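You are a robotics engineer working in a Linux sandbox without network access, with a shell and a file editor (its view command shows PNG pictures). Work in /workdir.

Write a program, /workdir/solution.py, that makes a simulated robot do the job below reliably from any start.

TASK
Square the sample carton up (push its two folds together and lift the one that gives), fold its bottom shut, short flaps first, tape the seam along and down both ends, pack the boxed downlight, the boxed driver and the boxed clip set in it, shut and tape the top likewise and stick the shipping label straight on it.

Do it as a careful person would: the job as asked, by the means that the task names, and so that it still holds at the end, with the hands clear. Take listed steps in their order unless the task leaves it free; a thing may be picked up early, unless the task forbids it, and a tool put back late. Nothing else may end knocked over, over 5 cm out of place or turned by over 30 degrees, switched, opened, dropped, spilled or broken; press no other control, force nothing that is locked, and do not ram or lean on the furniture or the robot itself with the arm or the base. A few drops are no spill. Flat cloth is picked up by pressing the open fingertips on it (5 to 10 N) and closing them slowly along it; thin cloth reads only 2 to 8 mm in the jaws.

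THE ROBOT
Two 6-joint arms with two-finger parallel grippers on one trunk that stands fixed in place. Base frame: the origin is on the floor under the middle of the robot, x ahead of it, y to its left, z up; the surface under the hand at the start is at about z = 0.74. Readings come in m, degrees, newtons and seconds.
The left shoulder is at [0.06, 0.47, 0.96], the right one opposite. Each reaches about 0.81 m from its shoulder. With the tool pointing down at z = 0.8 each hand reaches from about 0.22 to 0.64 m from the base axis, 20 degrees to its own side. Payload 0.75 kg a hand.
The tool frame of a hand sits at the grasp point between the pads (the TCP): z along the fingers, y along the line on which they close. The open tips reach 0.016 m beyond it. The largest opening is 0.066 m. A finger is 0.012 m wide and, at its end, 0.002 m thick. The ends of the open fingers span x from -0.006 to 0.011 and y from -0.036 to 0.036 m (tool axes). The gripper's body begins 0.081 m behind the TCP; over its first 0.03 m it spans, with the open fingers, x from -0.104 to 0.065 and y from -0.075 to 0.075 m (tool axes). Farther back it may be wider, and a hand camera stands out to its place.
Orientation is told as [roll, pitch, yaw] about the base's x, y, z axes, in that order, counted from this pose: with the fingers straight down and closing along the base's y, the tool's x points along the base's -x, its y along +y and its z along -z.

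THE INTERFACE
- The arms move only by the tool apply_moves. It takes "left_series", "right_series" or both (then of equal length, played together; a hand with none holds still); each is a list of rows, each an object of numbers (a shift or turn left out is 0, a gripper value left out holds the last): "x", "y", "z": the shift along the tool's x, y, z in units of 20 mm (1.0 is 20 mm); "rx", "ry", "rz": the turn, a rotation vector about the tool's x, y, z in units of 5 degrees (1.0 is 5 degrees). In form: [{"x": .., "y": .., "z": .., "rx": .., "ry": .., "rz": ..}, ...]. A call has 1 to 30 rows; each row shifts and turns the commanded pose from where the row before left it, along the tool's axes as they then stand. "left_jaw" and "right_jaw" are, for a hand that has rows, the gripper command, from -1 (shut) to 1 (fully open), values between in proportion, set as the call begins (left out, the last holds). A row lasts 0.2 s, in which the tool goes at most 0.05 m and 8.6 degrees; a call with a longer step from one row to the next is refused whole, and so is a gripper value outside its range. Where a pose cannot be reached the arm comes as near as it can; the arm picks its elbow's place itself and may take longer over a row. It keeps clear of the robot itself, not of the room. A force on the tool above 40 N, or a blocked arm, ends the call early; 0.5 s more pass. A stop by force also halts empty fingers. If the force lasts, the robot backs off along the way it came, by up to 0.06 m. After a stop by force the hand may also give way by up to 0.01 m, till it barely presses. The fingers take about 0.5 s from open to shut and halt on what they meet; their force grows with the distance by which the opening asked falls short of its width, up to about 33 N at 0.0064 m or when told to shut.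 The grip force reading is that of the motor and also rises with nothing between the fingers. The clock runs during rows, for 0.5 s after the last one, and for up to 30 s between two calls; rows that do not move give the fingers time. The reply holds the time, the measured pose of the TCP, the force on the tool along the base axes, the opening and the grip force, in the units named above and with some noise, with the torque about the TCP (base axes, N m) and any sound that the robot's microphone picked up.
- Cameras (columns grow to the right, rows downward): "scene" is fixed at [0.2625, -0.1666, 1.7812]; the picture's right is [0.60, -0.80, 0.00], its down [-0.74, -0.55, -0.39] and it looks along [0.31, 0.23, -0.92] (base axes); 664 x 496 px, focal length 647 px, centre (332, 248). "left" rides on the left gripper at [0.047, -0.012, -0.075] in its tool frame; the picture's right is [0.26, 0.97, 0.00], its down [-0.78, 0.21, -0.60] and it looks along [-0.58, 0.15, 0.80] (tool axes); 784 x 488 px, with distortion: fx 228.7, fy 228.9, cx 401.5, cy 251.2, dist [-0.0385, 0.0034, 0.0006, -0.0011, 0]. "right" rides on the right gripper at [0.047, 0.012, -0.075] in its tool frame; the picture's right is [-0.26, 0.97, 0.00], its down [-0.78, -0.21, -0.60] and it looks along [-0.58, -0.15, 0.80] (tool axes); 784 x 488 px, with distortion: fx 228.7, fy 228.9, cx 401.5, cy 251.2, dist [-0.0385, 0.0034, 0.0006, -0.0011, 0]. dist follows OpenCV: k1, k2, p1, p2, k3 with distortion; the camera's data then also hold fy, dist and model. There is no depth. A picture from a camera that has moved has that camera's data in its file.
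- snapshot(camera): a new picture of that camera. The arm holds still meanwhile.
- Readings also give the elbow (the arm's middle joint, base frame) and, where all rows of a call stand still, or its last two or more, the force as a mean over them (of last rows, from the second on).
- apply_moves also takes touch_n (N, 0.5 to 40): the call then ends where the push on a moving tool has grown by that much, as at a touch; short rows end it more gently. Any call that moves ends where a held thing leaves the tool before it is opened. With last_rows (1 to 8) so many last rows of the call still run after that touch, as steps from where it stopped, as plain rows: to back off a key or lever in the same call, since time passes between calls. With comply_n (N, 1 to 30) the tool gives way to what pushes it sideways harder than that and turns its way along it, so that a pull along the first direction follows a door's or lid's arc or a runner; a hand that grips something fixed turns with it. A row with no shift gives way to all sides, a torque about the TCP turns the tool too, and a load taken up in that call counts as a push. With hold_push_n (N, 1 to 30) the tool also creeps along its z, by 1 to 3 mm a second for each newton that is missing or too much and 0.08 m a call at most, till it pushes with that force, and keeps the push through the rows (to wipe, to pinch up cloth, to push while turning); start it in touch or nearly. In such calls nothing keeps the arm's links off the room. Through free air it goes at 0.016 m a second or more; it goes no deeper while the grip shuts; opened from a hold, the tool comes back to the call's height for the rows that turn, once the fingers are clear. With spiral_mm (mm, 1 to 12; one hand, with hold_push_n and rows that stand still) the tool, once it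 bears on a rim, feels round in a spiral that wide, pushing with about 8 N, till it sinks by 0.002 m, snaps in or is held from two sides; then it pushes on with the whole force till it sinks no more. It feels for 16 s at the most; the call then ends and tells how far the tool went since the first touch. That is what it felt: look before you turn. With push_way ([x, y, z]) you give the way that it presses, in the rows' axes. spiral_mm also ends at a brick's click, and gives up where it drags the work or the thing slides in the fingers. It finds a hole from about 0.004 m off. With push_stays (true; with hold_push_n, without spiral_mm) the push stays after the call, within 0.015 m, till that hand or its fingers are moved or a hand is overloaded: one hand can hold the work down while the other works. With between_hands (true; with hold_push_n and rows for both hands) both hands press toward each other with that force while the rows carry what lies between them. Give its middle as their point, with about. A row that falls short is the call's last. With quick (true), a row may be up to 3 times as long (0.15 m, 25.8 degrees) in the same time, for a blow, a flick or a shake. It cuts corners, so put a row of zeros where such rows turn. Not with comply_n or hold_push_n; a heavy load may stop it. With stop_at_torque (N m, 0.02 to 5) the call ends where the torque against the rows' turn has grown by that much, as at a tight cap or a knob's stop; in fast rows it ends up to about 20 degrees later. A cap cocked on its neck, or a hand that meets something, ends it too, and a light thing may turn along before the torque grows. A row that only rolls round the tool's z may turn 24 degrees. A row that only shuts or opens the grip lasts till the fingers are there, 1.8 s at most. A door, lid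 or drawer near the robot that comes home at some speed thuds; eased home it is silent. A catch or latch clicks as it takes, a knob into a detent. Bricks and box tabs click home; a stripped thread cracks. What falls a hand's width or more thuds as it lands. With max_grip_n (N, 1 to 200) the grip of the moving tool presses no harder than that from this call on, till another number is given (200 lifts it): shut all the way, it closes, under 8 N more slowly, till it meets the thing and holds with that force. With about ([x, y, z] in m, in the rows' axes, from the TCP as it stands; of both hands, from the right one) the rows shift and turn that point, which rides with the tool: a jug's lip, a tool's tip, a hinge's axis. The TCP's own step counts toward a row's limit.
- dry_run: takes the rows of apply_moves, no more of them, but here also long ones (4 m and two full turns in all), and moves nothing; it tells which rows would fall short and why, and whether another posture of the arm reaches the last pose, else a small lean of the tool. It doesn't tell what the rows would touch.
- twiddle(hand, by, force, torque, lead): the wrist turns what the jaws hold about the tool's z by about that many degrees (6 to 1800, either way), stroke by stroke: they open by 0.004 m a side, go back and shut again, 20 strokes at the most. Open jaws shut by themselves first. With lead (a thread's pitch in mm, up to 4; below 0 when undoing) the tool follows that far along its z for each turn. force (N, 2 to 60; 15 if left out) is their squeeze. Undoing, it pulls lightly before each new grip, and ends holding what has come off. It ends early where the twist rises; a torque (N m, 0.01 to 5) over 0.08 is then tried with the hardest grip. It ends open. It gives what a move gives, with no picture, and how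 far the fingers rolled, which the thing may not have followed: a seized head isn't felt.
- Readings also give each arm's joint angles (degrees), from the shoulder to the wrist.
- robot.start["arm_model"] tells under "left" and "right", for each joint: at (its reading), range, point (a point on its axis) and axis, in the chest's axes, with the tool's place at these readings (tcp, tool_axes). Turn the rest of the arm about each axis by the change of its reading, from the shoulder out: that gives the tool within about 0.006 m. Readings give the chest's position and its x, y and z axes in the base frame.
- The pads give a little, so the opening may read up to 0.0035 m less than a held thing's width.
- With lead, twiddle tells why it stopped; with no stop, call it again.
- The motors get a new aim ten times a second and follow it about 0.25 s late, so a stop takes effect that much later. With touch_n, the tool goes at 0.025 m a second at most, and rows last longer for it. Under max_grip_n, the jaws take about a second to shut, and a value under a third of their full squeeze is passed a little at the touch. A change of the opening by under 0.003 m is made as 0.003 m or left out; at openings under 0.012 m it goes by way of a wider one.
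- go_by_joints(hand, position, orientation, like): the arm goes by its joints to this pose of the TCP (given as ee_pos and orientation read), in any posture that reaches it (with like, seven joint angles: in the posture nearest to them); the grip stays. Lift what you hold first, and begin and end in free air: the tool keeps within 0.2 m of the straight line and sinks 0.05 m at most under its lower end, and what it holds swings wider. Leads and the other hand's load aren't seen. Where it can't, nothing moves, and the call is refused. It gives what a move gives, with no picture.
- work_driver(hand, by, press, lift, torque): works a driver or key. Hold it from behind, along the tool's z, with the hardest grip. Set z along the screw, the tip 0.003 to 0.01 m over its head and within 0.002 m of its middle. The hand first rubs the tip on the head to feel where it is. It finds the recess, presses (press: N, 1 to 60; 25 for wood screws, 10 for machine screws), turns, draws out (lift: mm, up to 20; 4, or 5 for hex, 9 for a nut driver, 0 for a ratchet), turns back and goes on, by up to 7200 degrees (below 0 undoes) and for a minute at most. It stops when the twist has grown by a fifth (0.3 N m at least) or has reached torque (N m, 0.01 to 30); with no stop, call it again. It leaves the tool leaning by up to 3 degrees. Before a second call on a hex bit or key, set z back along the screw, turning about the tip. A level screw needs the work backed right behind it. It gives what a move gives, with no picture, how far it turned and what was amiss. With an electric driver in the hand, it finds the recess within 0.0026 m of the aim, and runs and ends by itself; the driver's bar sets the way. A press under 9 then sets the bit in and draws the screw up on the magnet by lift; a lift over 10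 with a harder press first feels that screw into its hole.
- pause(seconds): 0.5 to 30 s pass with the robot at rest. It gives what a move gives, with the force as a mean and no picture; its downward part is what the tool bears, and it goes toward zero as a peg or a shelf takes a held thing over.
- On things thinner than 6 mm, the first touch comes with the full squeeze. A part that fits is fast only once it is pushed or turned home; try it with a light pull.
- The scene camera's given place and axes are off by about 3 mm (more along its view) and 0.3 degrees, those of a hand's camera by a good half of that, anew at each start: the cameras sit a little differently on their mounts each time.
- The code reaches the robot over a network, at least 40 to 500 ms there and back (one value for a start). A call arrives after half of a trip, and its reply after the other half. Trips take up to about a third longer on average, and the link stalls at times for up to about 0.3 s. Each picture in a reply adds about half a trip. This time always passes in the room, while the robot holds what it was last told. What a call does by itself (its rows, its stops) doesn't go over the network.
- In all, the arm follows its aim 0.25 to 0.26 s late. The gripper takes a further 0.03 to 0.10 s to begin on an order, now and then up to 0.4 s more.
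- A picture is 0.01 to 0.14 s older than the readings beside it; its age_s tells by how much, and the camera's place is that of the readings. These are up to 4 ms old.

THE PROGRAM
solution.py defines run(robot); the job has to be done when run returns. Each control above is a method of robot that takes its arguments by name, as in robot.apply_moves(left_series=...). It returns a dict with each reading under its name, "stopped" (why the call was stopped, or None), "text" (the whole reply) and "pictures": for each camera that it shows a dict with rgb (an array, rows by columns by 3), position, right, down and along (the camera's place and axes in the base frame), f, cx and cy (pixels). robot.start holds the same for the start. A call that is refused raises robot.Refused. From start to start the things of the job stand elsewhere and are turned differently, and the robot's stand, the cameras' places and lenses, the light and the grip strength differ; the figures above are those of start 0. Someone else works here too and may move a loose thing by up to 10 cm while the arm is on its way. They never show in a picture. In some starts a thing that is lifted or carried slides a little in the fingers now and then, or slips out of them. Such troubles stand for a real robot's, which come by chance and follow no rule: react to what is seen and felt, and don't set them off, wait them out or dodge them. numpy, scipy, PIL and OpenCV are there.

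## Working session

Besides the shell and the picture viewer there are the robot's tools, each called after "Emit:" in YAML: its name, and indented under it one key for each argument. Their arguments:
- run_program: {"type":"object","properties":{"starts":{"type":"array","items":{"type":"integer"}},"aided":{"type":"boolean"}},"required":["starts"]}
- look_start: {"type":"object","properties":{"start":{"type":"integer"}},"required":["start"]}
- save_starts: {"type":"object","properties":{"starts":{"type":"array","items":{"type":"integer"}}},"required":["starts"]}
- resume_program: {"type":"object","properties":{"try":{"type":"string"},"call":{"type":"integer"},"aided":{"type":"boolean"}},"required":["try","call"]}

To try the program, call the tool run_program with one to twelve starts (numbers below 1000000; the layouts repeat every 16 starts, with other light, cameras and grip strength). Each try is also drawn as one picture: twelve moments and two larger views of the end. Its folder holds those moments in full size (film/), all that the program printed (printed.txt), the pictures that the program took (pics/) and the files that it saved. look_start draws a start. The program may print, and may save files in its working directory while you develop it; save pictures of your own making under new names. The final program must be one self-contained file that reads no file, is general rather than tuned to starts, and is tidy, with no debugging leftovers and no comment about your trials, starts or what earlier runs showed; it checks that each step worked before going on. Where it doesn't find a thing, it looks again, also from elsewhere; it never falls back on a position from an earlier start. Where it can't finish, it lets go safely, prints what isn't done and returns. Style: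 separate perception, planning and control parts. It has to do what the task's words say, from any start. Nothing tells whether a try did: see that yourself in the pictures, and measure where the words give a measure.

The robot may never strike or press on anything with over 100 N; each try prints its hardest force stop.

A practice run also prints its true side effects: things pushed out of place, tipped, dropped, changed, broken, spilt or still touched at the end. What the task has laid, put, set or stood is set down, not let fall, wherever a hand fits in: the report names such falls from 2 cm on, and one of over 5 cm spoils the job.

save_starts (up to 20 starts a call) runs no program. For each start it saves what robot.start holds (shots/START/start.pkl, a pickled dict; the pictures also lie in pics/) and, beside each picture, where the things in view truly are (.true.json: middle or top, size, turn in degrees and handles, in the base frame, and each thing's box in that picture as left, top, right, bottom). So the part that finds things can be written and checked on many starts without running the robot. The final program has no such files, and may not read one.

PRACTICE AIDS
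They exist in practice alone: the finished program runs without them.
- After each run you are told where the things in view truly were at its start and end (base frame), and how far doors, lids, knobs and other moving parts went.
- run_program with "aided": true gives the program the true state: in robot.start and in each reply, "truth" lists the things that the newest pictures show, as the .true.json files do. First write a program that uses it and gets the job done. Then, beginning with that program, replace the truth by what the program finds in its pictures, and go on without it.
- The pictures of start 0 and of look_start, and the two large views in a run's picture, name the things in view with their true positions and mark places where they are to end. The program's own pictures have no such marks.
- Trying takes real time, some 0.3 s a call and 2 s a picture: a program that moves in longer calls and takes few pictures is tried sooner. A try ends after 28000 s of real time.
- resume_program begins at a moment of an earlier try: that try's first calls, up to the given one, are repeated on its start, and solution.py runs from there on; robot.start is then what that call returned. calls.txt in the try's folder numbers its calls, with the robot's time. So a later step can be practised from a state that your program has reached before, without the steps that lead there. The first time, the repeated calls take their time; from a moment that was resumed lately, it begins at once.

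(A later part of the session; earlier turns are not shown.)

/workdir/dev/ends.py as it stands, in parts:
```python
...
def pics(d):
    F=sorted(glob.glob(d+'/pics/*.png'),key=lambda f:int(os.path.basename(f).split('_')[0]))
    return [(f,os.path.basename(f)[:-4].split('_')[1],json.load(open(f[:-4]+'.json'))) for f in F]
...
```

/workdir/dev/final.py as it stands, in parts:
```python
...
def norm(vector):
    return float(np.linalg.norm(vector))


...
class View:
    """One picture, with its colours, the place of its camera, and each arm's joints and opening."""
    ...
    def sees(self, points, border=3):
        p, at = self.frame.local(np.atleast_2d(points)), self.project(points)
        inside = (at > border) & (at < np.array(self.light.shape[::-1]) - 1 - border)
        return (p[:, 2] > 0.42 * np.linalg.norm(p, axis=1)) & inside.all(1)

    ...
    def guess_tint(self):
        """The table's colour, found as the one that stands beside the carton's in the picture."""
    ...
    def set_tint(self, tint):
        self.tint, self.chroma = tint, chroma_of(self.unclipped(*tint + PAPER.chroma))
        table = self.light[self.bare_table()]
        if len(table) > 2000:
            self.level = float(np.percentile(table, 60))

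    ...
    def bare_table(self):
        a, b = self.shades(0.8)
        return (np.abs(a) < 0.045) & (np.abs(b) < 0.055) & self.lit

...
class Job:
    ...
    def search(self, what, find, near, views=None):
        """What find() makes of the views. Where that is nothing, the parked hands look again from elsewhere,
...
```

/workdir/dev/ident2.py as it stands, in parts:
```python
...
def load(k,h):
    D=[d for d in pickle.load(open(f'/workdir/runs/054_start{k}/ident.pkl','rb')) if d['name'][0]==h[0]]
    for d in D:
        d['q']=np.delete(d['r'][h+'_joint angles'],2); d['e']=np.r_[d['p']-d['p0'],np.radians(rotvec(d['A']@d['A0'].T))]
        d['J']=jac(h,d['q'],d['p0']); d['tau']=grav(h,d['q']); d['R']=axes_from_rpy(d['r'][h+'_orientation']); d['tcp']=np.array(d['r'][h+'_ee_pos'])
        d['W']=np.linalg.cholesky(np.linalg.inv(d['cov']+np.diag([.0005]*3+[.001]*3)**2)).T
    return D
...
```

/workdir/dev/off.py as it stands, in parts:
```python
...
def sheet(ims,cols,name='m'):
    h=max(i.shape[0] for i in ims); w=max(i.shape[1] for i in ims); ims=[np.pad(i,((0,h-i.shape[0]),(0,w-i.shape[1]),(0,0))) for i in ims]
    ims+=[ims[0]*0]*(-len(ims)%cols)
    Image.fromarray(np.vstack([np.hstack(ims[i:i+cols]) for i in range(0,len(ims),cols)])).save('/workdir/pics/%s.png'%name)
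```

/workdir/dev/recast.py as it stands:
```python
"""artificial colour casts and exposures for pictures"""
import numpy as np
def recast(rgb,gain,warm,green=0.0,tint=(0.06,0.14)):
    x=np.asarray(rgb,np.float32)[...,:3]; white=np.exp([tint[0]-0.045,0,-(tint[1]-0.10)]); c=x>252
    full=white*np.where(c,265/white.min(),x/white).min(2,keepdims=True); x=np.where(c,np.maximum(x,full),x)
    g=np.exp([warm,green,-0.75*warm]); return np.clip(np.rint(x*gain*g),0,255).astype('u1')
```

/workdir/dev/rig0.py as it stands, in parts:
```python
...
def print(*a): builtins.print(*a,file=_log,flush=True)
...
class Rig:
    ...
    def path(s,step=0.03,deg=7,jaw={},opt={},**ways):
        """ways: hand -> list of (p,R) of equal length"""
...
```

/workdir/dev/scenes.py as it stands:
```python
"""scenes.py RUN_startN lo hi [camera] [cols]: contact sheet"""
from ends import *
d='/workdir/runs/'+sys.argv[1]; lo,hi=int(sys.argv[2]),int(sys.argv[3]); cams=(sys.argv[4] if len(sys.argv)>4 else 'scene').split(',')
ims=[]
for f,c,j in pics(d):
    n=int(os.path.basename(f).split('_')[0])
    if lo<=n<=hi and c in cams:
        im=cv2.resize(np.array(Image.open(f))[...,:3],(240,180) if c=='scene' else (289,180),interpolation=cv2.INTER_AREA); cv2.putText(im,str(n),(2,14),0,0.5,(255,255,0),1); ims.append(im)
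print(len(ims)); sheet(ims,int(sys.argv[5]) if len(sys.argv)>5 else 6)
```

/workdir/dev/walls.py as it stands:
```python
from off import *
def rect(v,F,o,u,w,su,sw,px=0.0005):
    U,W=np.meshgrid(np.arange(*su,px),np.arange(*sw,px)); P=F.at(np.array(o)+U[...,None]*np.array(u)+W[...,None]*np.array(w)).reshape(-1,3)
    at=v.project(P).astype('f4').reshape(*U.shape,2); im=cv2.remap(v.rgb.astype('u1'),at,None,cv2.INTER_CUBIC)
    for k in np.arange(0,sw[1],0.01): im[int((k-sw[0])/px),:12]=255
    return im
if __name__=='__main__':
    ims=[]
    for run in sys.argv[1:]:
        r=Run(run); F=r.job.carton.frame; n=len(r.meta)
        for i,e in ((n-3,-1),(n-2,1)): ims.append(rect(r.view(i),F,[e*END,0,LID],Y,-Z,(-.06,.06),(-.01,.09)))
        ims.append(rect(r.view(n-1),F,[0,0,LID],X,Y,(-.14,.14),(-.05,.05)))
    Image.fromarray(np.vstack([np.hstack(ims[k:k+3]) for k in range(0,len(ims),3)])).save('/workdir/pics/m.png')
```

View /workdir/pics/m.png

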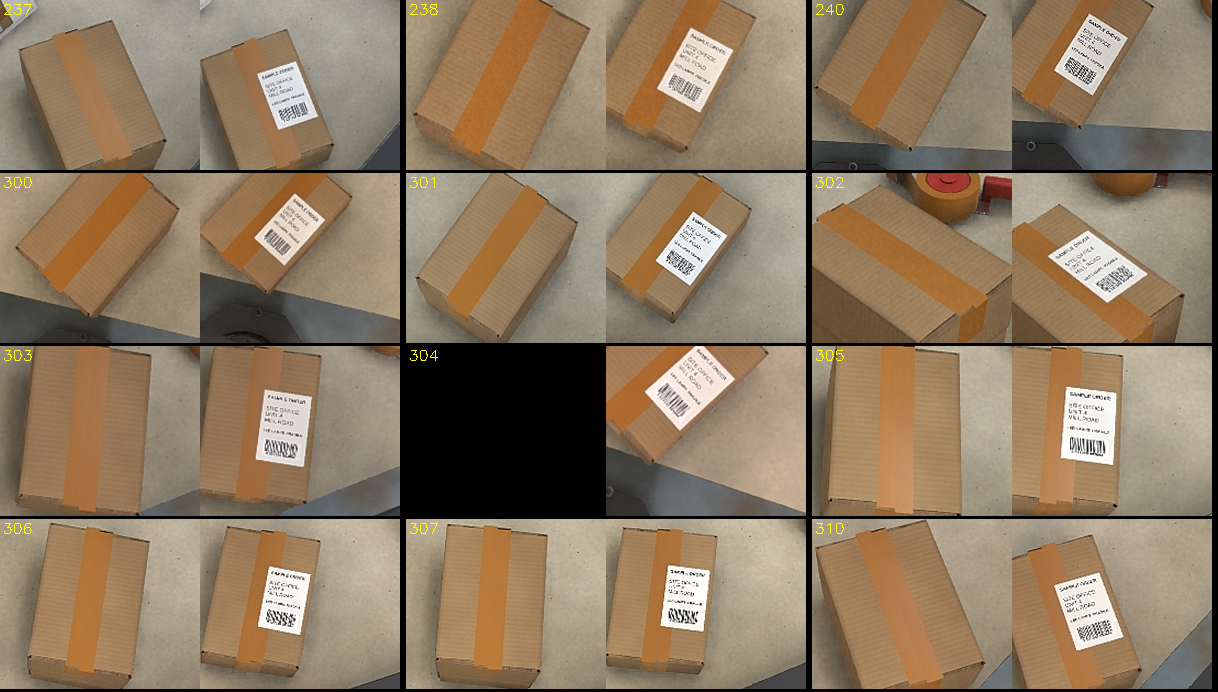

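```bash
cd /workdir; awk -F/ '$1>=835 && $1<=905' runs/110_start301/log.txt | grep -v -E "MARK|pry [0-9.]+ borne" | cut -c1-190; echo ....; awk -F/ '$1>=690 && $1<=760' runs/110_start304/log.txt | grep -v -E "MARK" | cut -c1-190; sed -n '/^def gun_as_tool/,$p' dev/src/47_plan_tape.py; grep -n "def gun_as_tool" -A12 dev/src/*.py | head -30
```

```text
835/1873 G z -36 pry 15 rips 1 true [-146    4  -35] est [-95   2   0] aim [-93   2  -3] turn [-0.1  0.6 14.4] F [ 0  3 -4] tw -0.97 op 27.1 box [385 -40 792] 150 q [ 17  31  89 -68 -47  97]
838/1875    pressed [25.1 -0.9  3.6 -3.4  9.8 20.1] 106 218
838/1875       tracked [24.9 -0.1  2.3 -3.3  7.4 18.4  0.7  2.4  2.6 -0.4 -0.6 -0.2] 101 218
838/1875 G seen -2 -33 true [-134   -4  -33] est [-94   1   1] aim [-93   2  -3] turn [-0.4  2.4 13.9] F [-1  4 -2] tw -0.91 op 27.1 box [385 -40 792] 150 q [ 17  31  89 -68 -47  98]
839/1882 HEARD rip
843/1887 G run -56 p18 rips 2 true [-135   -4  -51] est [-92   1 -13] aim [-87   2 -17] turn [-0.5  2.5 15.2] F [ 0  3 -3] tw -0.93 op 27.6 box [385 -40 792] 150 q [ 16  33  90 -66 -48  96]
844/1890 HEARD rip
846/1892 G run -11 p18 rips 3 true [-135    0  -15] est [-91   4  26] aim [-87   2  28] turn [-0.4  2.4 16.1] F [-4 -1 -8] tw -0.81 op 28.1 box [385 -40 792] 150 q [ 16  30  88 -72 -46 105]
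847/1895    OPENING right tape gun 28.1 -> 22.1
851/1899    in hand [29.8  0.7  4.5 -3.3 11.7  1.1] 129 212
851/1899       tracked [30.   0.6  4.1 -3.9 11.6  1.1  0.3  3.6  2.4 -0.2  0.1  0. ] 133 216
856/1910 HEARD rip
859/1914 G on top 4 true [-109    3    9] est [-109   -2    7] aim [-108    0    8] turn [-0.4  2.1 -0.3] F [ 0 -1  7] tw -0.02 op 21.6 box [385 -40 792] 150 q [ 35   8 109 -45 -27  34]
860/1918 HEARD rip
862/1920 G third rips 2 true [-50  15   9] est [-47   1   7] aim [-40   0   7] turn [ 0.1 -0.3  0.4] F [-2 -4  3] tw -0.15 op 21.6 box [385 -40 792] 150 q [ 44   4 115 -24 -23  15]
869/1941 HEARD snap
872/1943    in hand [29.8  0.7  3.7 -4.2  8.2  1.3] 115 193
872/1943       tracked [29.9  0.7  3.8 -4.1  8.3  1.4  0.4  4.5  2.1 -0.2 -0.   0.3] 115 193
875/1949 G end rips 2 true [110  16   9] est [112   1   8] aim [121   0   8] turn [ 0.5 -2.9  0.2] F [-3  3  4] tw -0.17 op 21.6 box [385 -39 792] 150 q [ 71   5 114  43 -27 -43]
881/1958    in hand [31.9  2.1  5.1 -1.9 12.2 -5.1] 125 191
881/1958       tracked [30.   1.3  5.  -4.4 11.  -5.4  0.6  4.7  1.   0.1  0.   0.3] 124 185
887/1972 G ready true [145  -2 -25] est [147  -2 -29] aim [145  -2 -28] turn [-0.6  3.3  0.7] F [ 3 -4 -7] tw 0.34 op 22.3 box [385 -39 792] 150 q [ 98  32 100  62 -59 -99]
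895/1987 HEARD rip
895/1987 G z -28 pry 18 rips 1 true [144  -2 -25] est [101  -4  23] aim [98 -2 21] turn [ -0.6   3.2 -15.8] F [ 0  3 -2] tw 1.29 op 28.3 box [385 -39 792] 150 q [  97   33  101   58  -62 -11
898/1988    pressed [ 34.3  -1.8   4.7  -7.3   6.2 -21.6] 98 138
898/1988       tracked [ 32.3   1.1   5.1  -1.1   3.9 -21.8  -0.4   4.9   0.9   0.2   0.1   0.5] 101 150
898/1988 G seen 14 -32 true [137  24 -26] est [101  -4  23] aim [98 -2 21] turn [  0.8  -4.2 -15.2] F [ 1  2 -3] tw 1.23 op 28.3 box [385 -39 792] 150 q [  97   33  101   58  -63 -111]
899/1993 HEARD rip
902/1997 G run -53 p20 rips 2 true [137  21 -48] est [102  -4   5] aim [94 -2  5] turn [  0.6  -3.5 -16.1] F [ 2  3 -1] tw 1.30 op 28.8 box [385 -39 792] 150 q [  98   37  100   57  -65 -110
905/2001 G run -29 p20 rips 2 true [136  25 -29] est [102  -2  24] aim [94 -2 29] turn [  0.7  -3.9 -15.8] F [  8  -4 -10] tw 1.41 op 28.8 box [386 -39 792] 150 q [  98   34  101   58  -63 -
....
691/1405     at gun l [383 -24 850] miss [-9 -7  0  0  0 -1] F [ 0 -3 15] op 65 q [ 63  35  84 -31  35  55] | r [ 453 -372  747] miss [1 0 0 0 0 0] F [-5  0  2] op 44 q [   8   35  101 -167 
696/1415    in hand [ 0.4  1.7  0.4 -6.6  2.9 -0.8] 135 215
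696/1415       tracked [ 0.4  1.6  0.6 -6.8  2.8 -0.9  0.3  0.6  1.1  0.   0.   0. ] 138 215
701/1422    in hand [-0.8  1.4 -0.2 -6.7  2.7 -0.6] 191 245
701/1422       tracked [-0.9  1.5 -0.4 -6.4  3.  -0.5 -0.4 -0.6 -0.2 -0.2  0.4 -0.3] 185 239
707/1431 G ready true [-146    5  -34] est [-146    4  -35] aim [-145    5  -36] turn [-0.1  0.7  0.1] F [ 1  2 -5] tw -0.04 op 21.9 box [423 -40 792] 150 q [ 18  39  84 -60 -43  67]
708/1433       pry 2.0 borne 0.53 op 22.2
709/1434       pry 4.9 borne 0.56 op 22.7
710/1436       pry 7.6 borne 0.56 op 23.5
711/1437       pry 10.4 borne 0.65 op 24.3
712/1438       pry 12.5 borne 0.73 op 24.8
713/1440       pry 14.3 borne 0.71 op 25.0
714/1441       pry 16.2 borne 0.76 op 25.4
715/1443       pry 17.7 borne 0.87 op 25.9
715/1443 G z -36 pry 17 rips 0 true [-145    5  -33] est [-91   5   3] aim [-88   5   2] turn [-0.1  0.6 16.5] F [-3  0 -7] tw -0.91 op 25.9 box [423 -40 792] 150 q [ 18  37  85 -63 -43  86]
718/1444    pressed [ 4.4  0.9  0.5 -3.   3.5 10.8] 118 242
718/1444       tracked [ 3.7  1.6 -1.5 -5.8  4.2 11.4 -0.2 -0.3  0.6 -0.3  0.  -0.3] 111 259
718/1444 G seen -1 -28 true [-134  -19  -35] est [-91   5   4] aim [-88   5   2] turn [-1.5  8.1 17.6] F [-4  1 -7] tw -0.88 op 25.9 box [423 -40 792] 150 q [ 18  37  85 -62 -43  86]
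719/1450       pry 17.7 borne 0.62 op 25.9
720/1451       pry 20.1 borne 0.87 op 26.2
722/1453 G run -61 p20 rips 0 true [-134  -20  -54] est [-89   4 -12] aim [-83   5 -17] turn [-1.4  8.  18.6] F [-1  3 -4] tw -0.88 op 26.4 box [423 -40 792] 150 q [ 18  39  85 -60 -44  85]
723/1456       pry 20.1 borne 0.67 op 26.7
724/1457       pry 22.2 borne 1.00 op 27.2
726/1459 G run -16 p22 rips 0 true [-134  -20  -17] est [-86   6  30] aim [-78   5  34] turn [-1.6  9.  20.4] F [-4  0 -7] tw -0.99 op 27.2 box [423 -40 792] 150 q [ 18  36  84 -66 -42  95]
727/1461    OPENING right tape gun 27.2 -> 22.1
731/1465    in hand [ 8.1  1.1  3.  -2.7 15.7  0.5] 124 232
731/1465       tracked [ 8.2  1.4  2.5 -2.5 15.9  0.6  0.4  1.1 -1.9 -0.   0.7 -0.3] 131 238
736/1477 HEARD rip
739/1480 G on top 3 true [-110    5   10] est [-109    3    8] aim [-107    0    9] turn [-1.   5.8  0. ] F [0 0 6] tw 0.02 op 21.8 box [423 -40 792] 150 q [ 31  15 103 -56 -29  38]
740/1483 HEARD rip, rip
742/1485 G third rips 3 true [-45   6  10] est [-47   3   8] aim [-40   0   8] turn [-1.   5.5 -0.7] F [-3 -4  4] tw -0.06 op 21.8 box [423 -40 792] 150 q [ 39  11 110 -38 -25  23]
746/1499 HEARD rip, rip, rip, rip
749/1501    in hand [ 7.9  1.4  3.3 -2.2 14.6  0.1] 124 247
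749/1501       tracked [ 7.9  1.5  2.8 -2.5 15.   0.4  0.3  1.1 -1.7 -0.1  0.5 -0.3] 122 244
750/1507 HEARD rip
752/1509 G end rips 8 true [115   0  10] est [116   0   8] aim [121   0   9] turn [-1.   5.4 -0.1] F [-1  3  3] tw -0.08 op 21.8 box [423 -40 792] 150 q [ 65   8 114  21 -23 -28]
758/1516    in hand [ 8.7  2.4  1.9 -0.4 14.7 -1.2] 158 325
758/1516       tracked [ 8.6  1.9  2.3 -1.4 14.5 -1.2 -0.2  1.4  0.6  0.   0.7 -0.4] 157 244
def gun_as_tool(hang, most=(10, 9, 30)):
    """The roller as the hand's tool. The wrist can make good only so much of each turn of the gun in the jaws."""
    roller = GUN_GRIP.inverse() @ hanging(hang) @ Frame(ROLLER)
    return Frame(roller.origin, GUN_GRIP.axes.T @ spin(np.clip(hang[3:], np.negative(most), most)))


def rolling(x, z, slope, push=(0, 0)):
    """The roller in the carton's frame, z above the shut flaps. The handle rises toward +x with the slope."""
    return Frame([x, 0, LID + z], turn(Z, 180) @ turn(Y, slope) @ np.column_stack([X, Z, -Y]), [push[0], 0, push[1]])


def pried(roller, angle):
    """The aim for a roller that the hand presses on by turning the gun about the grip."""
    grip = Frame(GUN_GRIP.origin - ROLLER)
    return (roller @ grip @ Frame(axes=turn(Z, angle)) @ grip.inverse()).pushing(roller.push)


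# The near wall takes no steeper gun: the strip of tape that runs down to the roller would lean on its edge.
WALL_SLOPES = {FAR_END: 110.0, NEAR_END: 35.0}
# Heights on an end wall: where the roller is first pressed on, and to which it then runs.
WALL_STARTS = {FAR_END: -0.036, NEAR_END: -0.028}
WALL_RUNS = {FAR_END: (-0.053, -0.008), NEAR_END: (-0.057, -0.033, -0.014)}
# How far sideways of its aim the roller ends at the first, second and third press, as the handle shifts in the jaws.
WALL_DRIFTS = {FAR_END: (-0.005, -0.002, -0.002), NEAR_END: (0.002, -0.004, -0.004)}
# The torque about the grip with which the roller is to bear at the first, second and third taping; the widest pry.
WALL_TORQUES, MOST_PRY = (0.85, 0.93, 1.0), 23.0


def on_wall(end, z, pry=0.0, force=0.0, gap=0.0):
    """The roller on the wall at one end of the seam."""
    return pried(rolling(end * (END + ROLLER_RADIUS + gap), z, WALL_SLOPES[end], (-end * force, 0)), end * pry)


def on_top(x, force=0.0, gap=0.0, slope=80.0):
    """The roller on the seam. At this slope it lies right under the grip, so the push does not pry."""
    return rolling(x, ROLLER_RADIUS + gap, slope, (0, -force))


def plan_leaving_seam():
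    """Up from the far wall and back over the carton. The gun leans, so that the wrist stays bent."""
    return [rolling(x, 0.06, slope).shifted(y * Y).turned(turn(X, lean))
            for x, y, slope, lean in ((END + 0.04, 0, 50, -20), (0.0, 0.08, 75, -20), (-0.08, 0.16, 70, 0))]


def holding_aside(force=0.0, up=0.0):
    """The open left fingertips on the far flap, leaning out of the gun's way."""
    return Frame([0.03, -0.064, LID + 0.003 + up], leaning(-90, 30, 270), -force * Z)


def plan_end_views(carton, end):
    """Poses from which the hand at that end of the seam sees the tape on the wall and on the top."""
    eyes = [carton.frame.at([end * out, -end * aside, LID + up])
            for out, aside, up in ((0.26, 0.17, 0.15), (0.24, 0.07, 0.14))]
    return [peering(eye, carton.frame.at([end * END, 0.0, LID]), 120 + 45 * end) for eye in eyes]
dev/src/47_plan_tape.py:137:def gun_as_tool(hang, most=(10, 9, 30)):
dev/src/47_plan_tape.py-138-    """The roller as the hand's tool. The wrist can make good only so much of each turn of the gun in the jaws."""
dev/src/47_plan_tape.py-139-    roller = GUN_GRIP.inverse() @ hanging(hang) @ Frame(ROLLER)
dev/src/47_plan_tape.py-140-    return Frame(roller.origin, GUN_GRIP.axes.T @ spin(np.clip(hang[3:], np.negative(most), most)))
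dev/src/47_plan_tape.py-141-
dev/src/47_plan_tape.py-142-
dev/src/47_plan_tape.py-143-def rolling(x, z, slope, push=(0, 0)):
dev/src/47_plan_tape.py-144-    """The roller in the carton's frame, z above the shut flaps. The handle rises toward +x with the slope."""
dev/src/47_plan_tape.py-145-    return Frame([x, 0, LID + z], turn(Z, 180) @ turn(Y, slope) @ np.column_stack([X, Z, -Y]), [push[0], 0, push[1]])
dev/src/47_plan_tape.py-146-
dev/src/47_plan_tape.py-147-
dev/src/47_plan_tape.py-148-def pried(roller, angle):
dev/src/47_plan_tape.py-149-    """The aim for a roller that the hand presses on by turning the gun about the grip."""
```

```bash
cd /workdir; awk -F/ '$1>=800 && $1<=900' runs/110_start238/log.txt | grep -v -E "MARK|pry [0-9.]+ borne|lift " | cut -c1-190 | head -40; ./py dev/scenes.py 107_start238 300 470 scene 8; grep -c . runs/107_start238/calls.txt
```

```text
801/1568 G ready true [143  -4 -23] est [146  -2 -27] aim [146  -2 -28] turn [-0.3  1.6  1. ] F [-4  4 -2] tw 0.38 op 21.6 box [390 -43 792] 149 q [ 91  33 108  33 -60 -80]
802/1570 HEARD rip
809/1578 G z -28 pry 14 rips 1 true [143  -3 -22] est [112  -2   3] aim [105  -2  10] turn [ -0.2   1.  -12.5] F [ 7 -3 -8] tw 1.34 op 24.7 box [390 -43 792] 149 q [ 90  32 110  30 -58 -91]
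812/1580    pressed [  4.4   1.7   0.1   2.3  -3.6 -13.5] 123 298
812/1580       tracked [  4.6   1.4   0.3   1.4  -3.8 -13.5  -0.7  -0.2   2.    0.3   1.2  -0.3] 145 258
812/1580 G seen -1 -32 true [134   4 -29] est [112  -2   4] aim [105  -2  10] turn [  0.1  -0.5 -12.2] F [ 7 -4 -9] tw 1.30 op 24.7 box [390 -43 792] 149 q [ 90  32 110  30 -58 -91]
813/1586 HEARD rip
816/1589 G run -53 p17 rips 2 true [135   8 -48] est [108  -3  -8] aim [99 -2 -5] turn [  0.4  -2.2 -14.5] F [ 9 -6 -8] tw 1.42 op 25.5 box [391 -43 792] 149 q [ 90  35 110  29 -61 -92]
817/1591 HEARD rip
819/1593 G run -29 p17 rips 3 true [135   9 -30] est [108  -1  10] aim [99 -2 19] turn [  0.3  -1.7 -14.5] F [ 9 -5 -9] tw 1.44 op 25.5 box [391 -43 792] 149 q [ 90  32 110  30 -58 -94]
820/1595 HEARD rip
822/1596 G run -10 p17 rips 4 true [135   9  -9] est [108  -1  31] aim [99 -2 38] turn [  0.3  -1.9 -14.7] F [ 7 -1 -9] tw 1.38 op 25.7 box [391 -43 792] 149 q [ 90  29 110  32 -56 -96]
828/1610 HEARD snap
831/1612    in hand [ 6.4  0.5  1.1  0.4 -4.8 -6. ] 147 217
831/1612       tracked [ 5.9  1.1  0.3  1.5 -4.5 -6.1 -0.6  1.2  2.   0.4  0.9 -0.7] 144 203
832/1612 G back true [-63 164  56] est [-60 163  54] aim [-61 164  55] turn [-0.   0.2 -0.3] F [ 0  1 -8] tw 0.16 op 22.9 box [391 -43 792] 149 q [ 28 -16 143 -43 -50  10]
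832/1612    lay 6.165329312600022
833/1616 HEARD thud
833/1616 STOPPED stopped in row 9 (right hand): the held thing left the tool; the commanded pose is now the measured one
833/1616 TROUBLE Trouble a move was stopped: stopped in row 9 (right hand): the held thing left the tool; the commanded pose is now the measured one return_gun:2922 put_gun_back:2942 move:22
833/1616      r [ 410 -409 1062] miss [0 0 0 0 0 0] F [0 0 1] op 0 q [ -27    7  120 -100  -99   -7] |
840/1625 C seen 217/229 doubt 0.3 [211, 173, 193, 156, 211] [(-185, 201), (-204, 205), (-386, 402), (0, 0)] est [390 -41 794] yaw 149.5 th 88 up [90 90 90 90] | true [390 -44 792] yaw 149.4 
843/1625 T est [ 743. -553.  769.] 149 red tape gun [ 373 -225 1053] yaw -33.0 tilt 90
843/1625    MOVE GUN 0 13 [ 717.2 -536.9  796. ] [ 0.3 -0.  -0.9]
855/1664 T slid red tape gun [ 382 -419  769] yaw 149.0 tilt 0
855/1664      r [ 344 -401  802] miss [-1 -1  6  1 -1  0] F [ 6  0 12] op 0 q [ 19   1 148 -35  14  54] |
862/1671 T est [ 378. -415.  769.] 149 red tape gun [ 378 -419  769] yaw 149.0 tilt 0
862/1671    MOVE GUN 200 13 [ 438.3 -431.5  755. ] [ 0.  0. -1.]
872/1707 T slid red tape gun [ 367 -416  770] yaw 5.0 tilt 1
872/1707      r [ 313 -437  754] miss [-1  0 -1  0  0  0] F [ 2 -1 -4] op 22 q [  7  13 141  -1  27  -2] |
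880/1715 T est [ 368. -413.  769.] 5 red tape gun [ 367 -416  769] yaw 5.0 tilt 0
883/1715 C seen 216/229 doubt 0.3 [209] [] est [390 -40 794] yaw 149.6 th 88 up [90 90 90 90] | true [390 -44 792] yaw 149.4 top [  0   0 100] bb=90 bt=90 fb=90 ft=90 lb=90 lt=90 rb=90 rt=90
899/1746    seam [41 42 49] [55 54 51 51 54 51 52 53 55 53 54 53 53 52 52 52 53 55 55 54 53 50 60] [73 71 58]
900/1750    label grip LabelGrip(pitch=16, skew=30) 1.1317634738134388
16
837
```

View /workdir/pics/m.png

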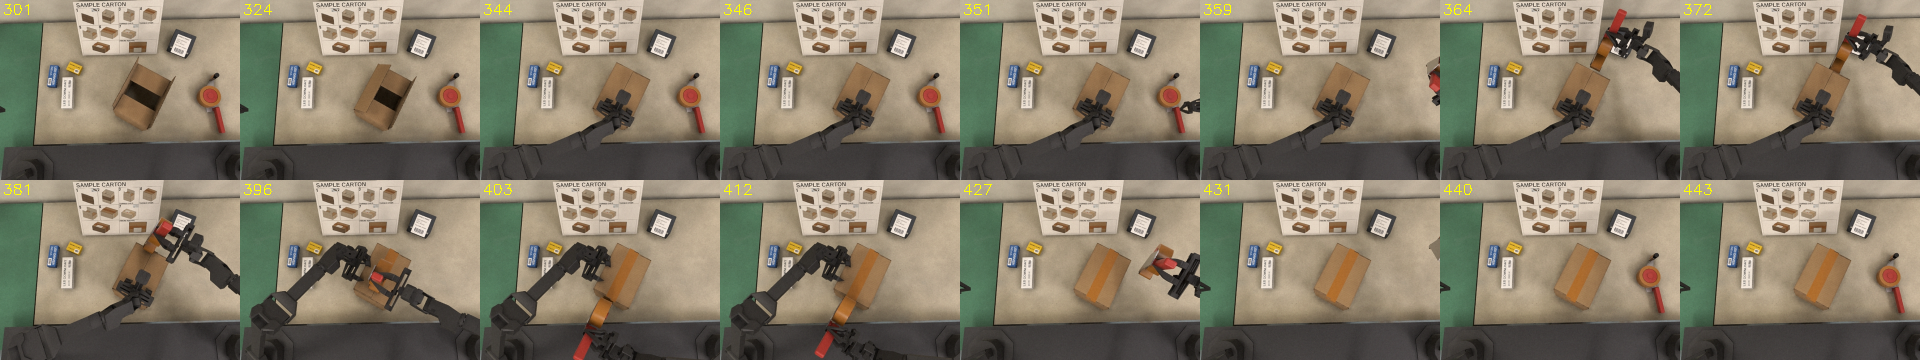

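```bash
cd /workdir; ./py - <<'EOF'
from ends import *
d='/workdir/runs/107_start238'; ims=[]
for f,c,j in pics(d):
    n=int(os.path.basename(f).split('_')[0])
    if c=='scene' and (66<n<300 or n>470):
        im=cv2.resize(np.array(Image.open(f))[...,:3],(200,150),interpolation=cv2.INTER_AREA); cv2.putText(im,str(n),(2,14),0,0.5,(255,255,0),1); ims.append(im)
print(len(ims)); sheet(ims,9)
EOF
```

```text
53
```

View /workdir/pics/m.png

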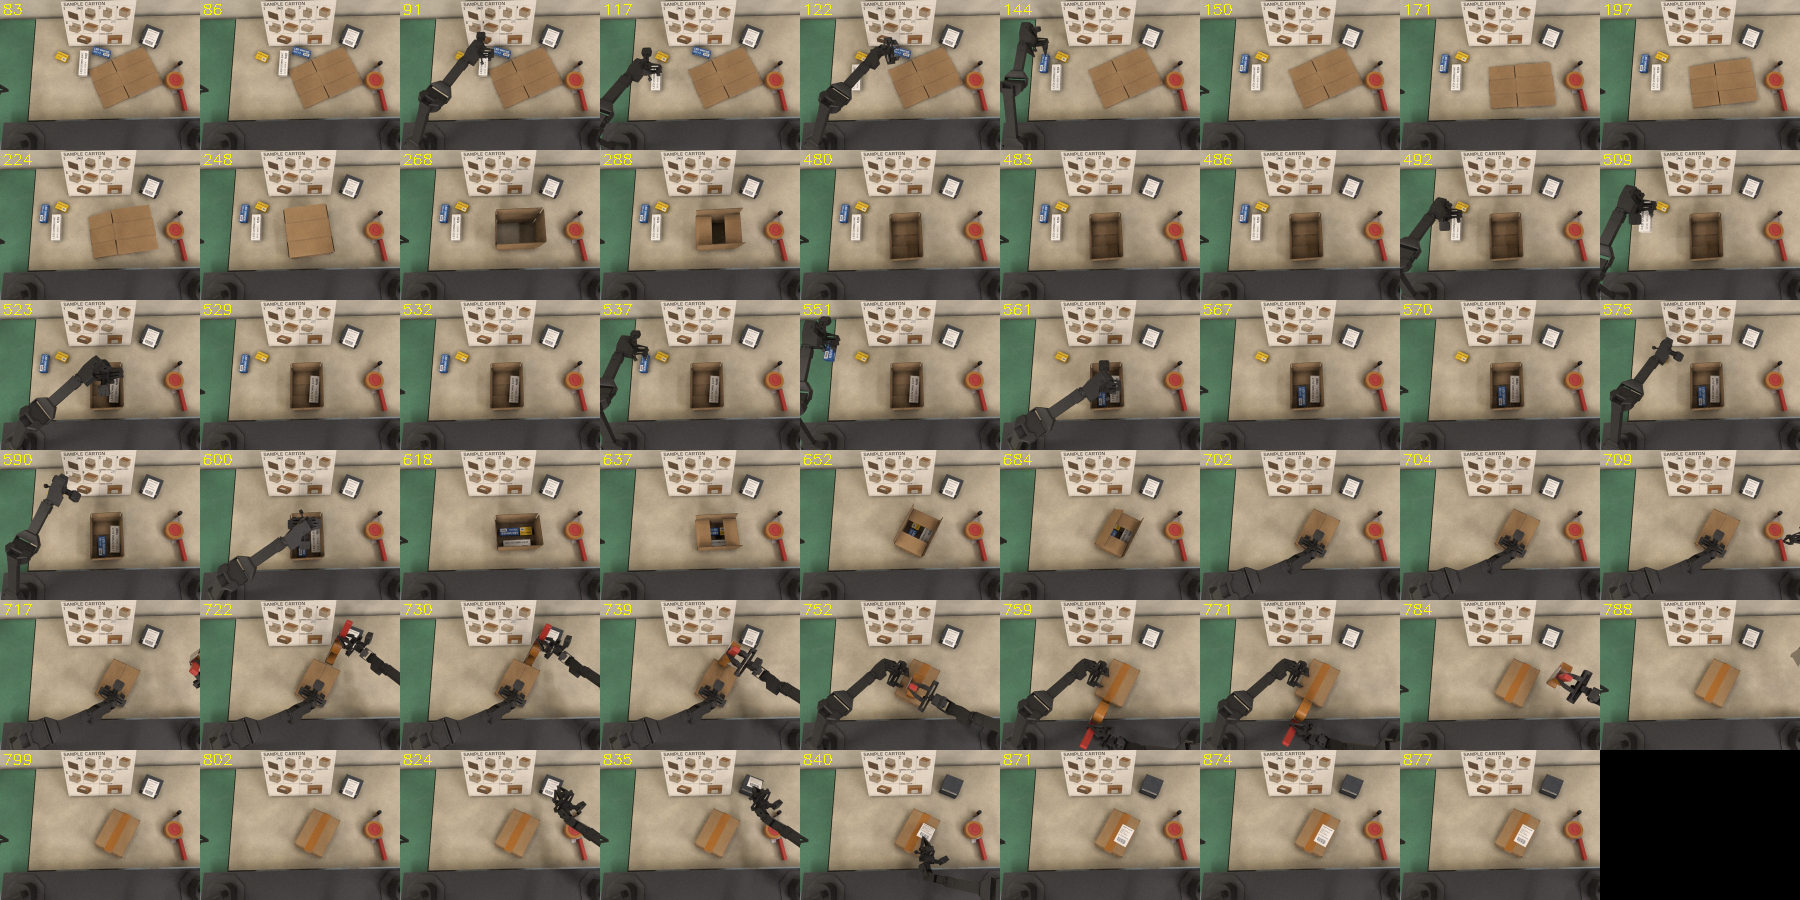

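Emit:
save_starts:
  starts: [320,321,322,323,324,325,326,327,328,329,330,331,332,333,334,335,336,337,338,339]

```text
shots/320: start.pkl, pics/000_scene.true.json, pics/000_right.true.json, pics/000_left.true.json
shots/321: start.pkl, pics/000_scene.true.json, pics/000_right.true.json, pics/000_left.true.json
shots/322: start.pkl, pics/000_scene.true.json, pics/000_right.true.json, pics/000_left.true.json
shots/323: start.pkl, pics/000_scene.true.json, pics/000_right.true.json, pics/000_left.true.json
shots/324: start.pkl, pics/000_scene.true.json, pics/000_right.true.json, pics/000_left.true.json
shots/325: start.pkl, pics/000_scene.true.json, pics/000_right.true.json, pics/000_left.true.json
shots/326: start.pkl, pics/000_scene.true.json, pics/000_right.true.json, pics/000_left.true.json
shots/327: start.pkl, pics/000_scene.true.json, pics/000_right.true.json, pics/000_left.true.json
shots/328: start.pkl, pics/000_scene.true.json, pics/000_right.true.json, pics/000_left.true.json
shots/329: start.pkl, pics/000_scene.true.json, pics/000_right.true.json, pics/000_left.true.json
shots/330: start.pkl, pics/000_scene.true.json, pics/000_right.true.json, pics/000_left.true.json
shots/331: start.pkl, pics/000_scene.true.json, pics/000_right.true.json, pics/000_left.true.json
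shots/332: start.pkl, pics/000_scene.true.json, pics/000_right.true.json, pics/000_left.true.json
shots/333: start.pkl, pics/000_scene.true.json, pics/000_right.true.json, pics/000_left.true.json
shots/334: start.pkl, pics/000_scene.true.json, pics/000_right.true.json, pics/000_left.true.json
shots/335: start.pkl, pics/000_scene.true.json, pics/000_right.true.json, pics/000_left.true.json
shots/336: start.pkl, pics/000_scene.true.json, pics/000_right.true.json, pics/000_left.true.json
shots/337: start.pkl, pics/000_scene.true.json, pics/000_right.true.json, pics/000_left.true.json
shots/338: start.pkl, pics/000_scene.true.json, pics/000_right.true.json, pics/000_left.true.json
shots/339: start.pkl, pics/000_scene.true.json, pics/000_right.true.json, pics/000_left.true.json
```

Emit:
save_starts:
  starts: [340,341,342,343,344,345,346,347,348,349,350,351,352,353,354,355,356,357,358,359]

```text
shots/340: start.pkl, pics/000_scene.true.json, pics/000_right.true.json, pics/000_left.true.json
shots/341: start.pkl, pics/000_scene.true.json, pics/000_right.true.json, pics/000_left.true.json
shots/342: start.pkl, pics/000_scene.true.json, pics/000_right.true.json, pics/000_left.true.json
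shots/343: start.pkl, pics/000_scene.true.json, pics/000_right.true.json, pics/000_left.true.json
shots/344: start.pkl, pics/000_scene.true.json, pics/000_right.true.json, pics/000_left.true.json
shots/345: start.pkl, pics/000_scene.true.json, pics/000_right.true.json, pics/000_left.true.json
shots/346: start.pkl, pics/000_scene.true.json, pics/000_right.true.json, pics/000_left.true.json
shots/347: start.pkl, pics/000_scene.true.json, pics/000_right.true.json, pics/000_left.true.json
shots/348: start.pkl, pics/000_scene.true.json, pics/000_right.true.json, pics/000_left.true.json
shots/349: start.pkl, pics/000_scene.true.json, pics/000_right.true.json, pics/000_left.true.json
shots/350: start.pkl, pics/000_scene.true.json, pics/000_right.true.json, pics/000_left.true.json
shots/351: start.pkl, pics/000_scene.true.json, pics/000_right.true.json, pics/000_left.true.json
shots/352: start.pkl, pics/000_scene.true.json, pics/000_right.true.json, pics/000_left.true.json
shots/353: start.pkl, pics/000_scene.true.json, pics/000_right.true.json, pics/000_left.true.json
shots/354: start.pkl, pics/000_scene.true.json, pics/000_right.true.json, pics/000_left.true.json
shots/355: start.pkl, pics/000_scene.true.json, pics/000_right.true.json, pics/000_left.true.json
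shots/356: start.pkl, pics/000_scene.true.json, pics/000_right.true.json, pics/000_left.true.json
shots/357: start.pkl, pics/000_scene.true.json, pics/000_right.true.json, pics/000_left.true.json
shots/358: start.pkl, pics/000_scene.true.json, pics/000_right.true.json, pics/000_left.true.json
shots/359: start.pkl, pics/000_scene.true.json, pics/000_right.true.json, pics/000_left.true.json
```

Emit:
save_starts:
  starts: [360,361,362,363,364,365,366,367,368,369,370,371,372,373,374,375,376,377,378,379]

```text
shots/360: start.pkl, pics/000_scene.true.json, pics/000_right.true.json, pics/000_left.true.json
shots/361: start.pkl, pics/000_scene.true.json, pics/000_right.true.json, pics/000_left.true.json
shots/362: start.pkl, pics/000_scene.true.json, pics/000_right.true.json, pics/000_left.true.json
shots/363: start.pkl, pics/000_scene.true.json, pics/000_right.true.json, pics/000_left.true.json
shots/364: start.pkl, pics/000_scene.true.json, pics/000_right.true.json, pics/000_left.true.json
shots/365: start.pkl, pics/000_scene.true.json, pics/000_right.true.json, pics/000_left.true.json
shots/366: start.pkl, pics/000_scene.true.json, pics/000_right.true.json, pics/000_left.true.json
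shots/367: start.pkl, pics/000_scene.true.json, pics/000_right.true.json, pics/000_left.true.json
shots/368: start.pkl, pics/000_scene.true.json, pics/000_right.true.json, pics/000_left.true.json
shots/369: start.pkl, pics/000_scene.true.json, pics/000_right.true.json, pics/000_left.true.json
shots/370: start.pkl, pics/000_scene.true.json, pics/000_right.true.json, pics/000_left.true.json
shots/371: start.pkl, pics/000_scene.true.json, pics/000_right.true.json, pics/000_left.true.json
shots/372: start.pkl, pics/000_scene.true.json, pics/000_right.true.json, pics/000_left.true.json
shots/373: start.pkl, pics/000_scene.true.json, pics/000_right.true.json, pics/000_left.true.json
shots/374: start.pkl, pics/000_scene.true.json, pics/000_right.true.json, pics/000_left.true.json
shots/375: start.pkl, pics/000_scene.true.json, pics/000_right.true.json, pics/000_left.true.json
shots/376: start.pkl, pics/000_scene.true.json, pics/000_right.true.json, pics/000_left.true.json
shots/377: start.pkl, pics/000_scene.true.json, pics/000_right.true.json, pics/000_left.true.json
shots/378: start.pkl, pics/000_scene.true.json, pics/000_right.true.json, pics/000_left.true.json
shots/379: start.pkl, pics/000_scene.true.json, pics/000_right.true.json, pics/000_left.true.json
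```

Emit:
save_starts:
  starts: [380,381,382,383,384,385,386,387,388,389,390,391,392,393,394,395,396,397,398,399]

```text
shots/380: start.pkl, pics/000_scene.true.json, pics/000_right.true.json, pics/000_left.true.json
shots/381: start.pkl, pics/000_scene.true.json, pics/000_right.true.json, pics/000_left.true.json
shots/382: start.pkl, pics/000_scene.true.json, pics/000_right.true.json, pics/000_left.true.json
shots/383: start.pkl, pics/000_scene.true.json, pics/000_right.true.json, pics/000_left.true.json
shots/384: start.pkl, pics/000_scene.true.json, pics/000_right.true.json, pics/000_left.true.json
shots/385: start.pkl, pics/000_scene.true.json, pics/000_right.true.json, pics/000_left.true.json
shots/386: start.pkl, pics/000_scene.true.json, pics/000_right.true.json, pics/000_left.true.json
shots/387: start.pkl, pics/000_scene.true.json, pics/000_right.true.json, pics/000_left.true.json
shots/388: start.pkl, pics/000_scene.true.json, pics/000_right.true.json, pics/000_left.true.json
shots/389: start.pkl, pics/000_scene.true.json, pics/000_right.true.json, pics/000_left.true.json
shots/390: start.pkl, pics/000_scene.true.json, pics/000_right.true.json, pics/000_left.true.json
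shots/391: start.pkl, pics/000_scene.true.json, pics/000_right.true.json, pics/000_left.true.json
shots/392: start.pkl, pics/000_scene.true.json, pics/000_right.true.json, pics/000_left.true.json
shots/393: start.pkl, pics/000_scene.true.json, pics/000_right.true.json, pics/000_left.true.json
shots/394: start.pkl, pics/000_scene.true.json, pics/000_right.true.json, pics/000_left.true.json
shots/395: start.pkl, pics/000_scene.true.json, pics/000_right.true.json, pics/000_left.true.json
shots/396: start.pkl, pics/000_scene.true.json, pics/000_right.true.json, pics/000_left.true.json
shots/397: start.pkl, pics/000_scene.true.json, pics/000_right.true.json, pics/000_left.true.json
shots/398: start.pkl, pics/000_scene.true.json, pics/000_right.true.json, pics/000_left.true.json
shots/399: start.pkl, pics/000_scene.true.json, pics/000_right.true.json, pics/000_left.true.json
```

Emit:
save_starts:
  starts: [400,401,402,403,404,405,406,407,408,409,410,411,412,413,414,415,416,417,418,419]

```text
shots/400: start.pkl, pics/000_scene.true.json, pics/000_right.true.json, pics/000_left.true.json
shots/401: start.pkl, pics/000_scene.true.json, pics/000_right.true.json, pics/000_left.true.json
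shots/402: start.pkl, pics/000_scene.true.json, pics/000_right.true.json, pics/000_left.true.json
shots/403: start.pkl, pics/000_scene.true.json, pics/000_right.true.json, pics/000_left.true.json
shots/404: start.pkl, pics/000_scene.true.json, pics/000_right.true.json, pics/000_left.true.json
shots/405: start.pkl, pics/000_scene.true.json, pics/000_right.true.json, pics/000_left.true.json
shots/406: start.pkl, pics/000_scene.true.json, pics/000_right.true.json, pics/000_left.true.json
shots/407: start.pkl, pics/000_scene.true.json, pics/000_right.true.json, pics/000_left.true.json
shots/408: start.pkl, pics/000_scene.true.json, pics/000_right.true.json, pics/000_left.true.json
shots/409: start.pkl, pics/000_scene.true.json, pics/000_right.true.json, pics/000_left.true.json
shots/410: start.pkl, pics/000_scene.true.json, pics/000_right.true.json, pics/000_left.true.json
shots/411: start.pkl, pics/000_scene.true.json, pics/000_right.true.json, pics/000_left.true.json
shots/412: start.pkl, pics/000_scene.true.json, pics/000_right.true.json, pics/000_left.true.json
shots/413: start.pkl, pics/000_scene.true.json, pics/000_right.true.json, pics/000_left.true.json
shots/414: start.pkl, pics/000_scene.true.json, pics/000_right.true.json, pics/000_left.true.json
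shots/415: start.pkl, pics/000_scene.true.json, pics/000_right.true.json, pics/000_left.true.json
shots/416: start.pkl, pics/000_scene.true.json, pics/000_right.true.json, pics/000_left.true.json
shots/417: start.pkl, pics/000_scene.true.json, pics/000_right.true.json, pics/000_left.true.json
shots/418: start.pkl, pics/000_scene.true.json, pics/000_right.true.json, pics/000_left.true.json
shots/419: start.pkl, pics/000_scene.true.json, pics/000_right.true.json, pics/000_left.true.json
```

Emit:
save_starts:
  starts: [420,421,422,423,424,425,426,427,428,429,430,431,432,433,434,435,436,437,438,439]

```text
shots/420: start.pkl, pics/000_scene.true.json, pics/000_right.true.json, pics/000_left.true.json
shots/421: start.pkl, pics/000_scene.true.json, pics/000_right.true.json, pics/000_left.true.json
shots/422: start.pkl, pics/000_scene.true.json, pics/000_right.true.json, pics/000_left.true.json
shots/423: start.pkl, pics/000_scene.true.json, pics/000_right.true.json, pics/000_left.true.json
shots/424: start.pkl, pics/000_scene.true.json, pics/000_right.true.json, pics/000_left.true.json
shots/425: start.pkl, pics/000_scene.true.json, pics/000_right.true.json, pics/000_left.true.json
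shots/426: start.pkl, pics/000_scene.true.json, pics/000_right.true.json, pics/000_left.true.json
shots/427: start.pkl, pics/000_scene.true.json, pics/000_right.true.json, pics/000_left.true.json
shots/428: start.pkl, pics/000_scene.true.json, pics/000_right.true.json, pics/000_left.true.json
shots/429: start.pkl, pics/000_scene.true.json, pics/000_right.true.json, pics/000_left.true.json
shots/430: start.pkl, pics/000_scene.true.json, pics/000_right.true.json, pics/000_left.true.json
shots/431: start.pkl, pics/000_scene.true.json, pics/000_right.true.json, pics/000_left.true.json
shots/432: start.pkl, pics/000_scene.true.json, pics/000_right.true.json, pics/000_left.true.json
shots/433: start.pkl, pics/000_scene.true.json, pics/000_right.true.json, pics/000_left.true.json
shots/434: start.pkl, pics/000_scene.true.json, pics/000_right.true.json, pics/000_left.true.json
shots/435: start.pkl, pics/000_scene.true.json, pics/000_right.true.json, pics/000_left.true.json
shots/436: start.pkl, pics/000_scene.true.json, pics/000_right.true.json, pics/000_left.true.json
shots/437: start.pkl, pics/000_scene.true.json, pics/000_right.true.json, pics/000_left.true.json
shots/438: start.pkl, pics/000_scene.true.json, pics/000_right.true.json, pics/000_left.true.json
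shots/439: start.pkl, pics/000_scene.true.json, pics/000_right.true.json, pics/000_left.true.json
```

```bash
cd /workdir; cat > dev/survey.py <<'EOF'
"""survey of cameras (cast, level, grain, sharpness, placement) and of the arms' start, over all first pictures"""
from off import *
import re
dirs={}; ran=set()
for d in sorted(glob.glob('/workdir/runs/*_start*'))+glob.glob('/workdir/shots/*'):
    m=re.search(r'(\d+)$',d)
    if m and 'runs' in d: ran.add(int(m[1]))
    if m and os.path.exists(d+'/pics/000_left.png') and (int(m[1]) not in dirs or 'shots' in d): dirs[int(m[1])]=d
try: M=pickle.load(open('/workdir/dev/survey.pkl','rb'))
except Exception: M={}
for s,d in dirs.items():
    if s in M: continue
    r=M[s]={}; st=pickle.load(open(d+'/start.pkl','rb')) if 'shots' in d else None
    for cam in ('scene','left','right'):
        f=d+'/pics/000_'+cam
        pic=st['pictures'][cam] if st else dict(json.load(open(f+'.json')),rgb=np.array(Image.open(f+'.png')))
        v=View(cam,pic,{}); t=v.guess_tint(); c=cam[0]
        if cam=='scene':
            o=v.frame.origin; r.update(x=o[0]*100,y=o[1]*100,z=o[2]*100,tilt=np.degrees(np.arccos(-v.frame.axes[2,2])),res=norm(o-[0.4,-0.1,0.8])/v.focal[0]*1e4)
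            P=np.array([[x,y,0.8] for x in np.arange(0.22,0.72,0.03) for y in np.arange(-0.55,0.42,0.03)]); r['cover']=v.sees(P).mean()*100
        else: r[c+'f']=v.focal[0]
        if np.isnan(t).any(): continue
        v.set_tint(t); m=cv2.erode(v.bare_table().astype('u1'),np.ones((5,5)))>0; g=v.rgb
        r.update({c+'a':t[0]*100,c+'b':t[1]*100,c+'L':v.level})
        if m.sum()>300:
            hp=g-cv2.blur(g,(5,5)); r[c+'grain']=np.median(np.abs(hp[m]))*1.48/v.level*1000; r[c+'cn']=np.median(np.abs(v.chroma-cv2.blur(v.chroma,(9,9)))[m])*1.48*1000
        grad=lambda s_:np.percentile(np.hypot(*np.gradient(cv2.GaussianBlur(v.light,(0,0),s_))),99.5)
        r[c+'sharp']=grad(0.3)/grad(2.5)*100
    if st: r['hx']=st['chest position'][0]*1000; r['hz']=st['chest position'][2]*1000; r['lz']=st['left_ee_pos'][2]*100; r['rz']=st['right_ee_pos'][2]*100
pickle.dump(M,open('/workdir/dev/survey.pkl','wb'))
print(len(M),'no tint',[(s,c) for s in M for c in 'slr' if c+'a' not in M[s]])
for k in sorted({k for r in M.values() for k in r}):
    S=sorted((r[k],s) for s,r in M.items() if k in r); f=lambda L:' '.join('%d%s:%.0f'%(s,'*'*(s in ran),x) for x,s in L)
    print('%-7s med %.0f | %s | %s'%(k,S[len(S)//2][0],f(S[:4]),f(S[::-1][:4])))
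EOF
./py dev/survey.py
```

```text
232 no tint [(44, 'l')]
cover   med 99 | 320:75 0*:76 330:82 32*:83 | 430:100 429:100 427:100 422:100
hx      med 0 | 371:-0 307*:-0 21*:-0 42*:-0 | 436:0 341:0 437:0 428:0
hz      med 960 | 12*:960 21*:960 305*:960 308:960 | 375:960 419:960 413:960 410:960
lL      med 171 | 50*:125 350:131 372:131 371:143 | 46*:232 309:213 23:210 427:206
la      med 6 | 14*:-11 0*:-1 222*:-1 413:-0 | 429:33 46*:27 38*:14 51*:12
lb      med 14 | 14*:-6 332:5 210*:9 101*:9 | 429:29 46*:26 51*:20 221*:20
lcn     med 4 | 23:2 332:2 437:2 20:2 | 213*:7 31:7 7*:7 233*:6
lf      med 229 | 0*:229 1*:229 2*:229 3*:229 | 439:229 438:229 437:229 436:229
lgrain  med 9 | 46*:4 23:5 437:5 419:5 | 213*:17 7*:16 31:16 348:16
lsharp  med 244 | 434:186 340:192 331:192 417:194 | 369:300 372:295 209*:293 322:293
lz      med 104 | 2*:95 306*:97 26:97 385:97 | 405:108 3*:108 430:108 361:108
rL      med 171 | 101*:134 327:138 382:139 222*:140 | 329:230 23:214 16:210 36*:205
ra      med 6 | 237*:-21 336:-9 325:-7 346:-1 | 431:15 349:13 430:13 334:13
rb      med 14 | 237*:-5 325:5 336:7 23:7 | 427:21 349:21 221*:20 329:19
rcn     med 3 | 23:2 419:2 19:2 228*:2 | 101*:8 382:7 336:7 318:7
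res     med 18 | 330:14 320:14 314:15 234*:15 | 321:27 42*:24 49:24 14*:24
rf      med 229 | 0*:229 1*:229 2*:229 3*:229 | 439:229 438:229 437:229 436:229
rgrain  med 9 | 23:5 419:5 55*:5 421:5 | 101*:18 382:17 336:17 318:16
rsharp  med 237 | 398:195 338:195 227*:196 421:196 | 367:281 362:279 376:278 411:278
rz      med 102 | 373:95 5*:95 437:95 341:95 | 376:108 423:108 303*:108 387:108
sL      med 160 | 434:122 26:123 416:126 389:131 | 28:219 308:199 43*:198 403:189
sa      med 7 | 396:-1 235*:0 11*:1 225*:1 | 22:18 412:14 427:14 388:13
sb      med 14 | 362:7 237*:8 396:8 225*:9 | 221*:25 22:23 51*:20 329:20
scn     med 4 | 307*:2 237*:2 29:2 317:2 | 385:7 372:7 234*:7 322:7
sgrain  med 12 | 28:8 407:8 20:8 24:8 | 49:20 42*:19 322:19 413:19
ssharp  med 312 | 29:266 438:266 334:267 319:268 | 50*:385 402:380 313:379 361:374
tilt    med 17 | 220*:8 38*:8 411:9 331:9 | 407:77 55*:58 21*:52 17*:49
x       med 19 | 42*:-37 55*:-28 421:-9 321:-8 | 336:33 316:32 416:31 224*:30
y       med 10 | 49:-105 55*:-97 407:-96 17*:-87 | 321:88 1*:78 21*:77 10*:75
z       med 181 | 407:108 21*:138 10*:140 1*:147 | 321:228 14*:222 47*:218 379:217
```

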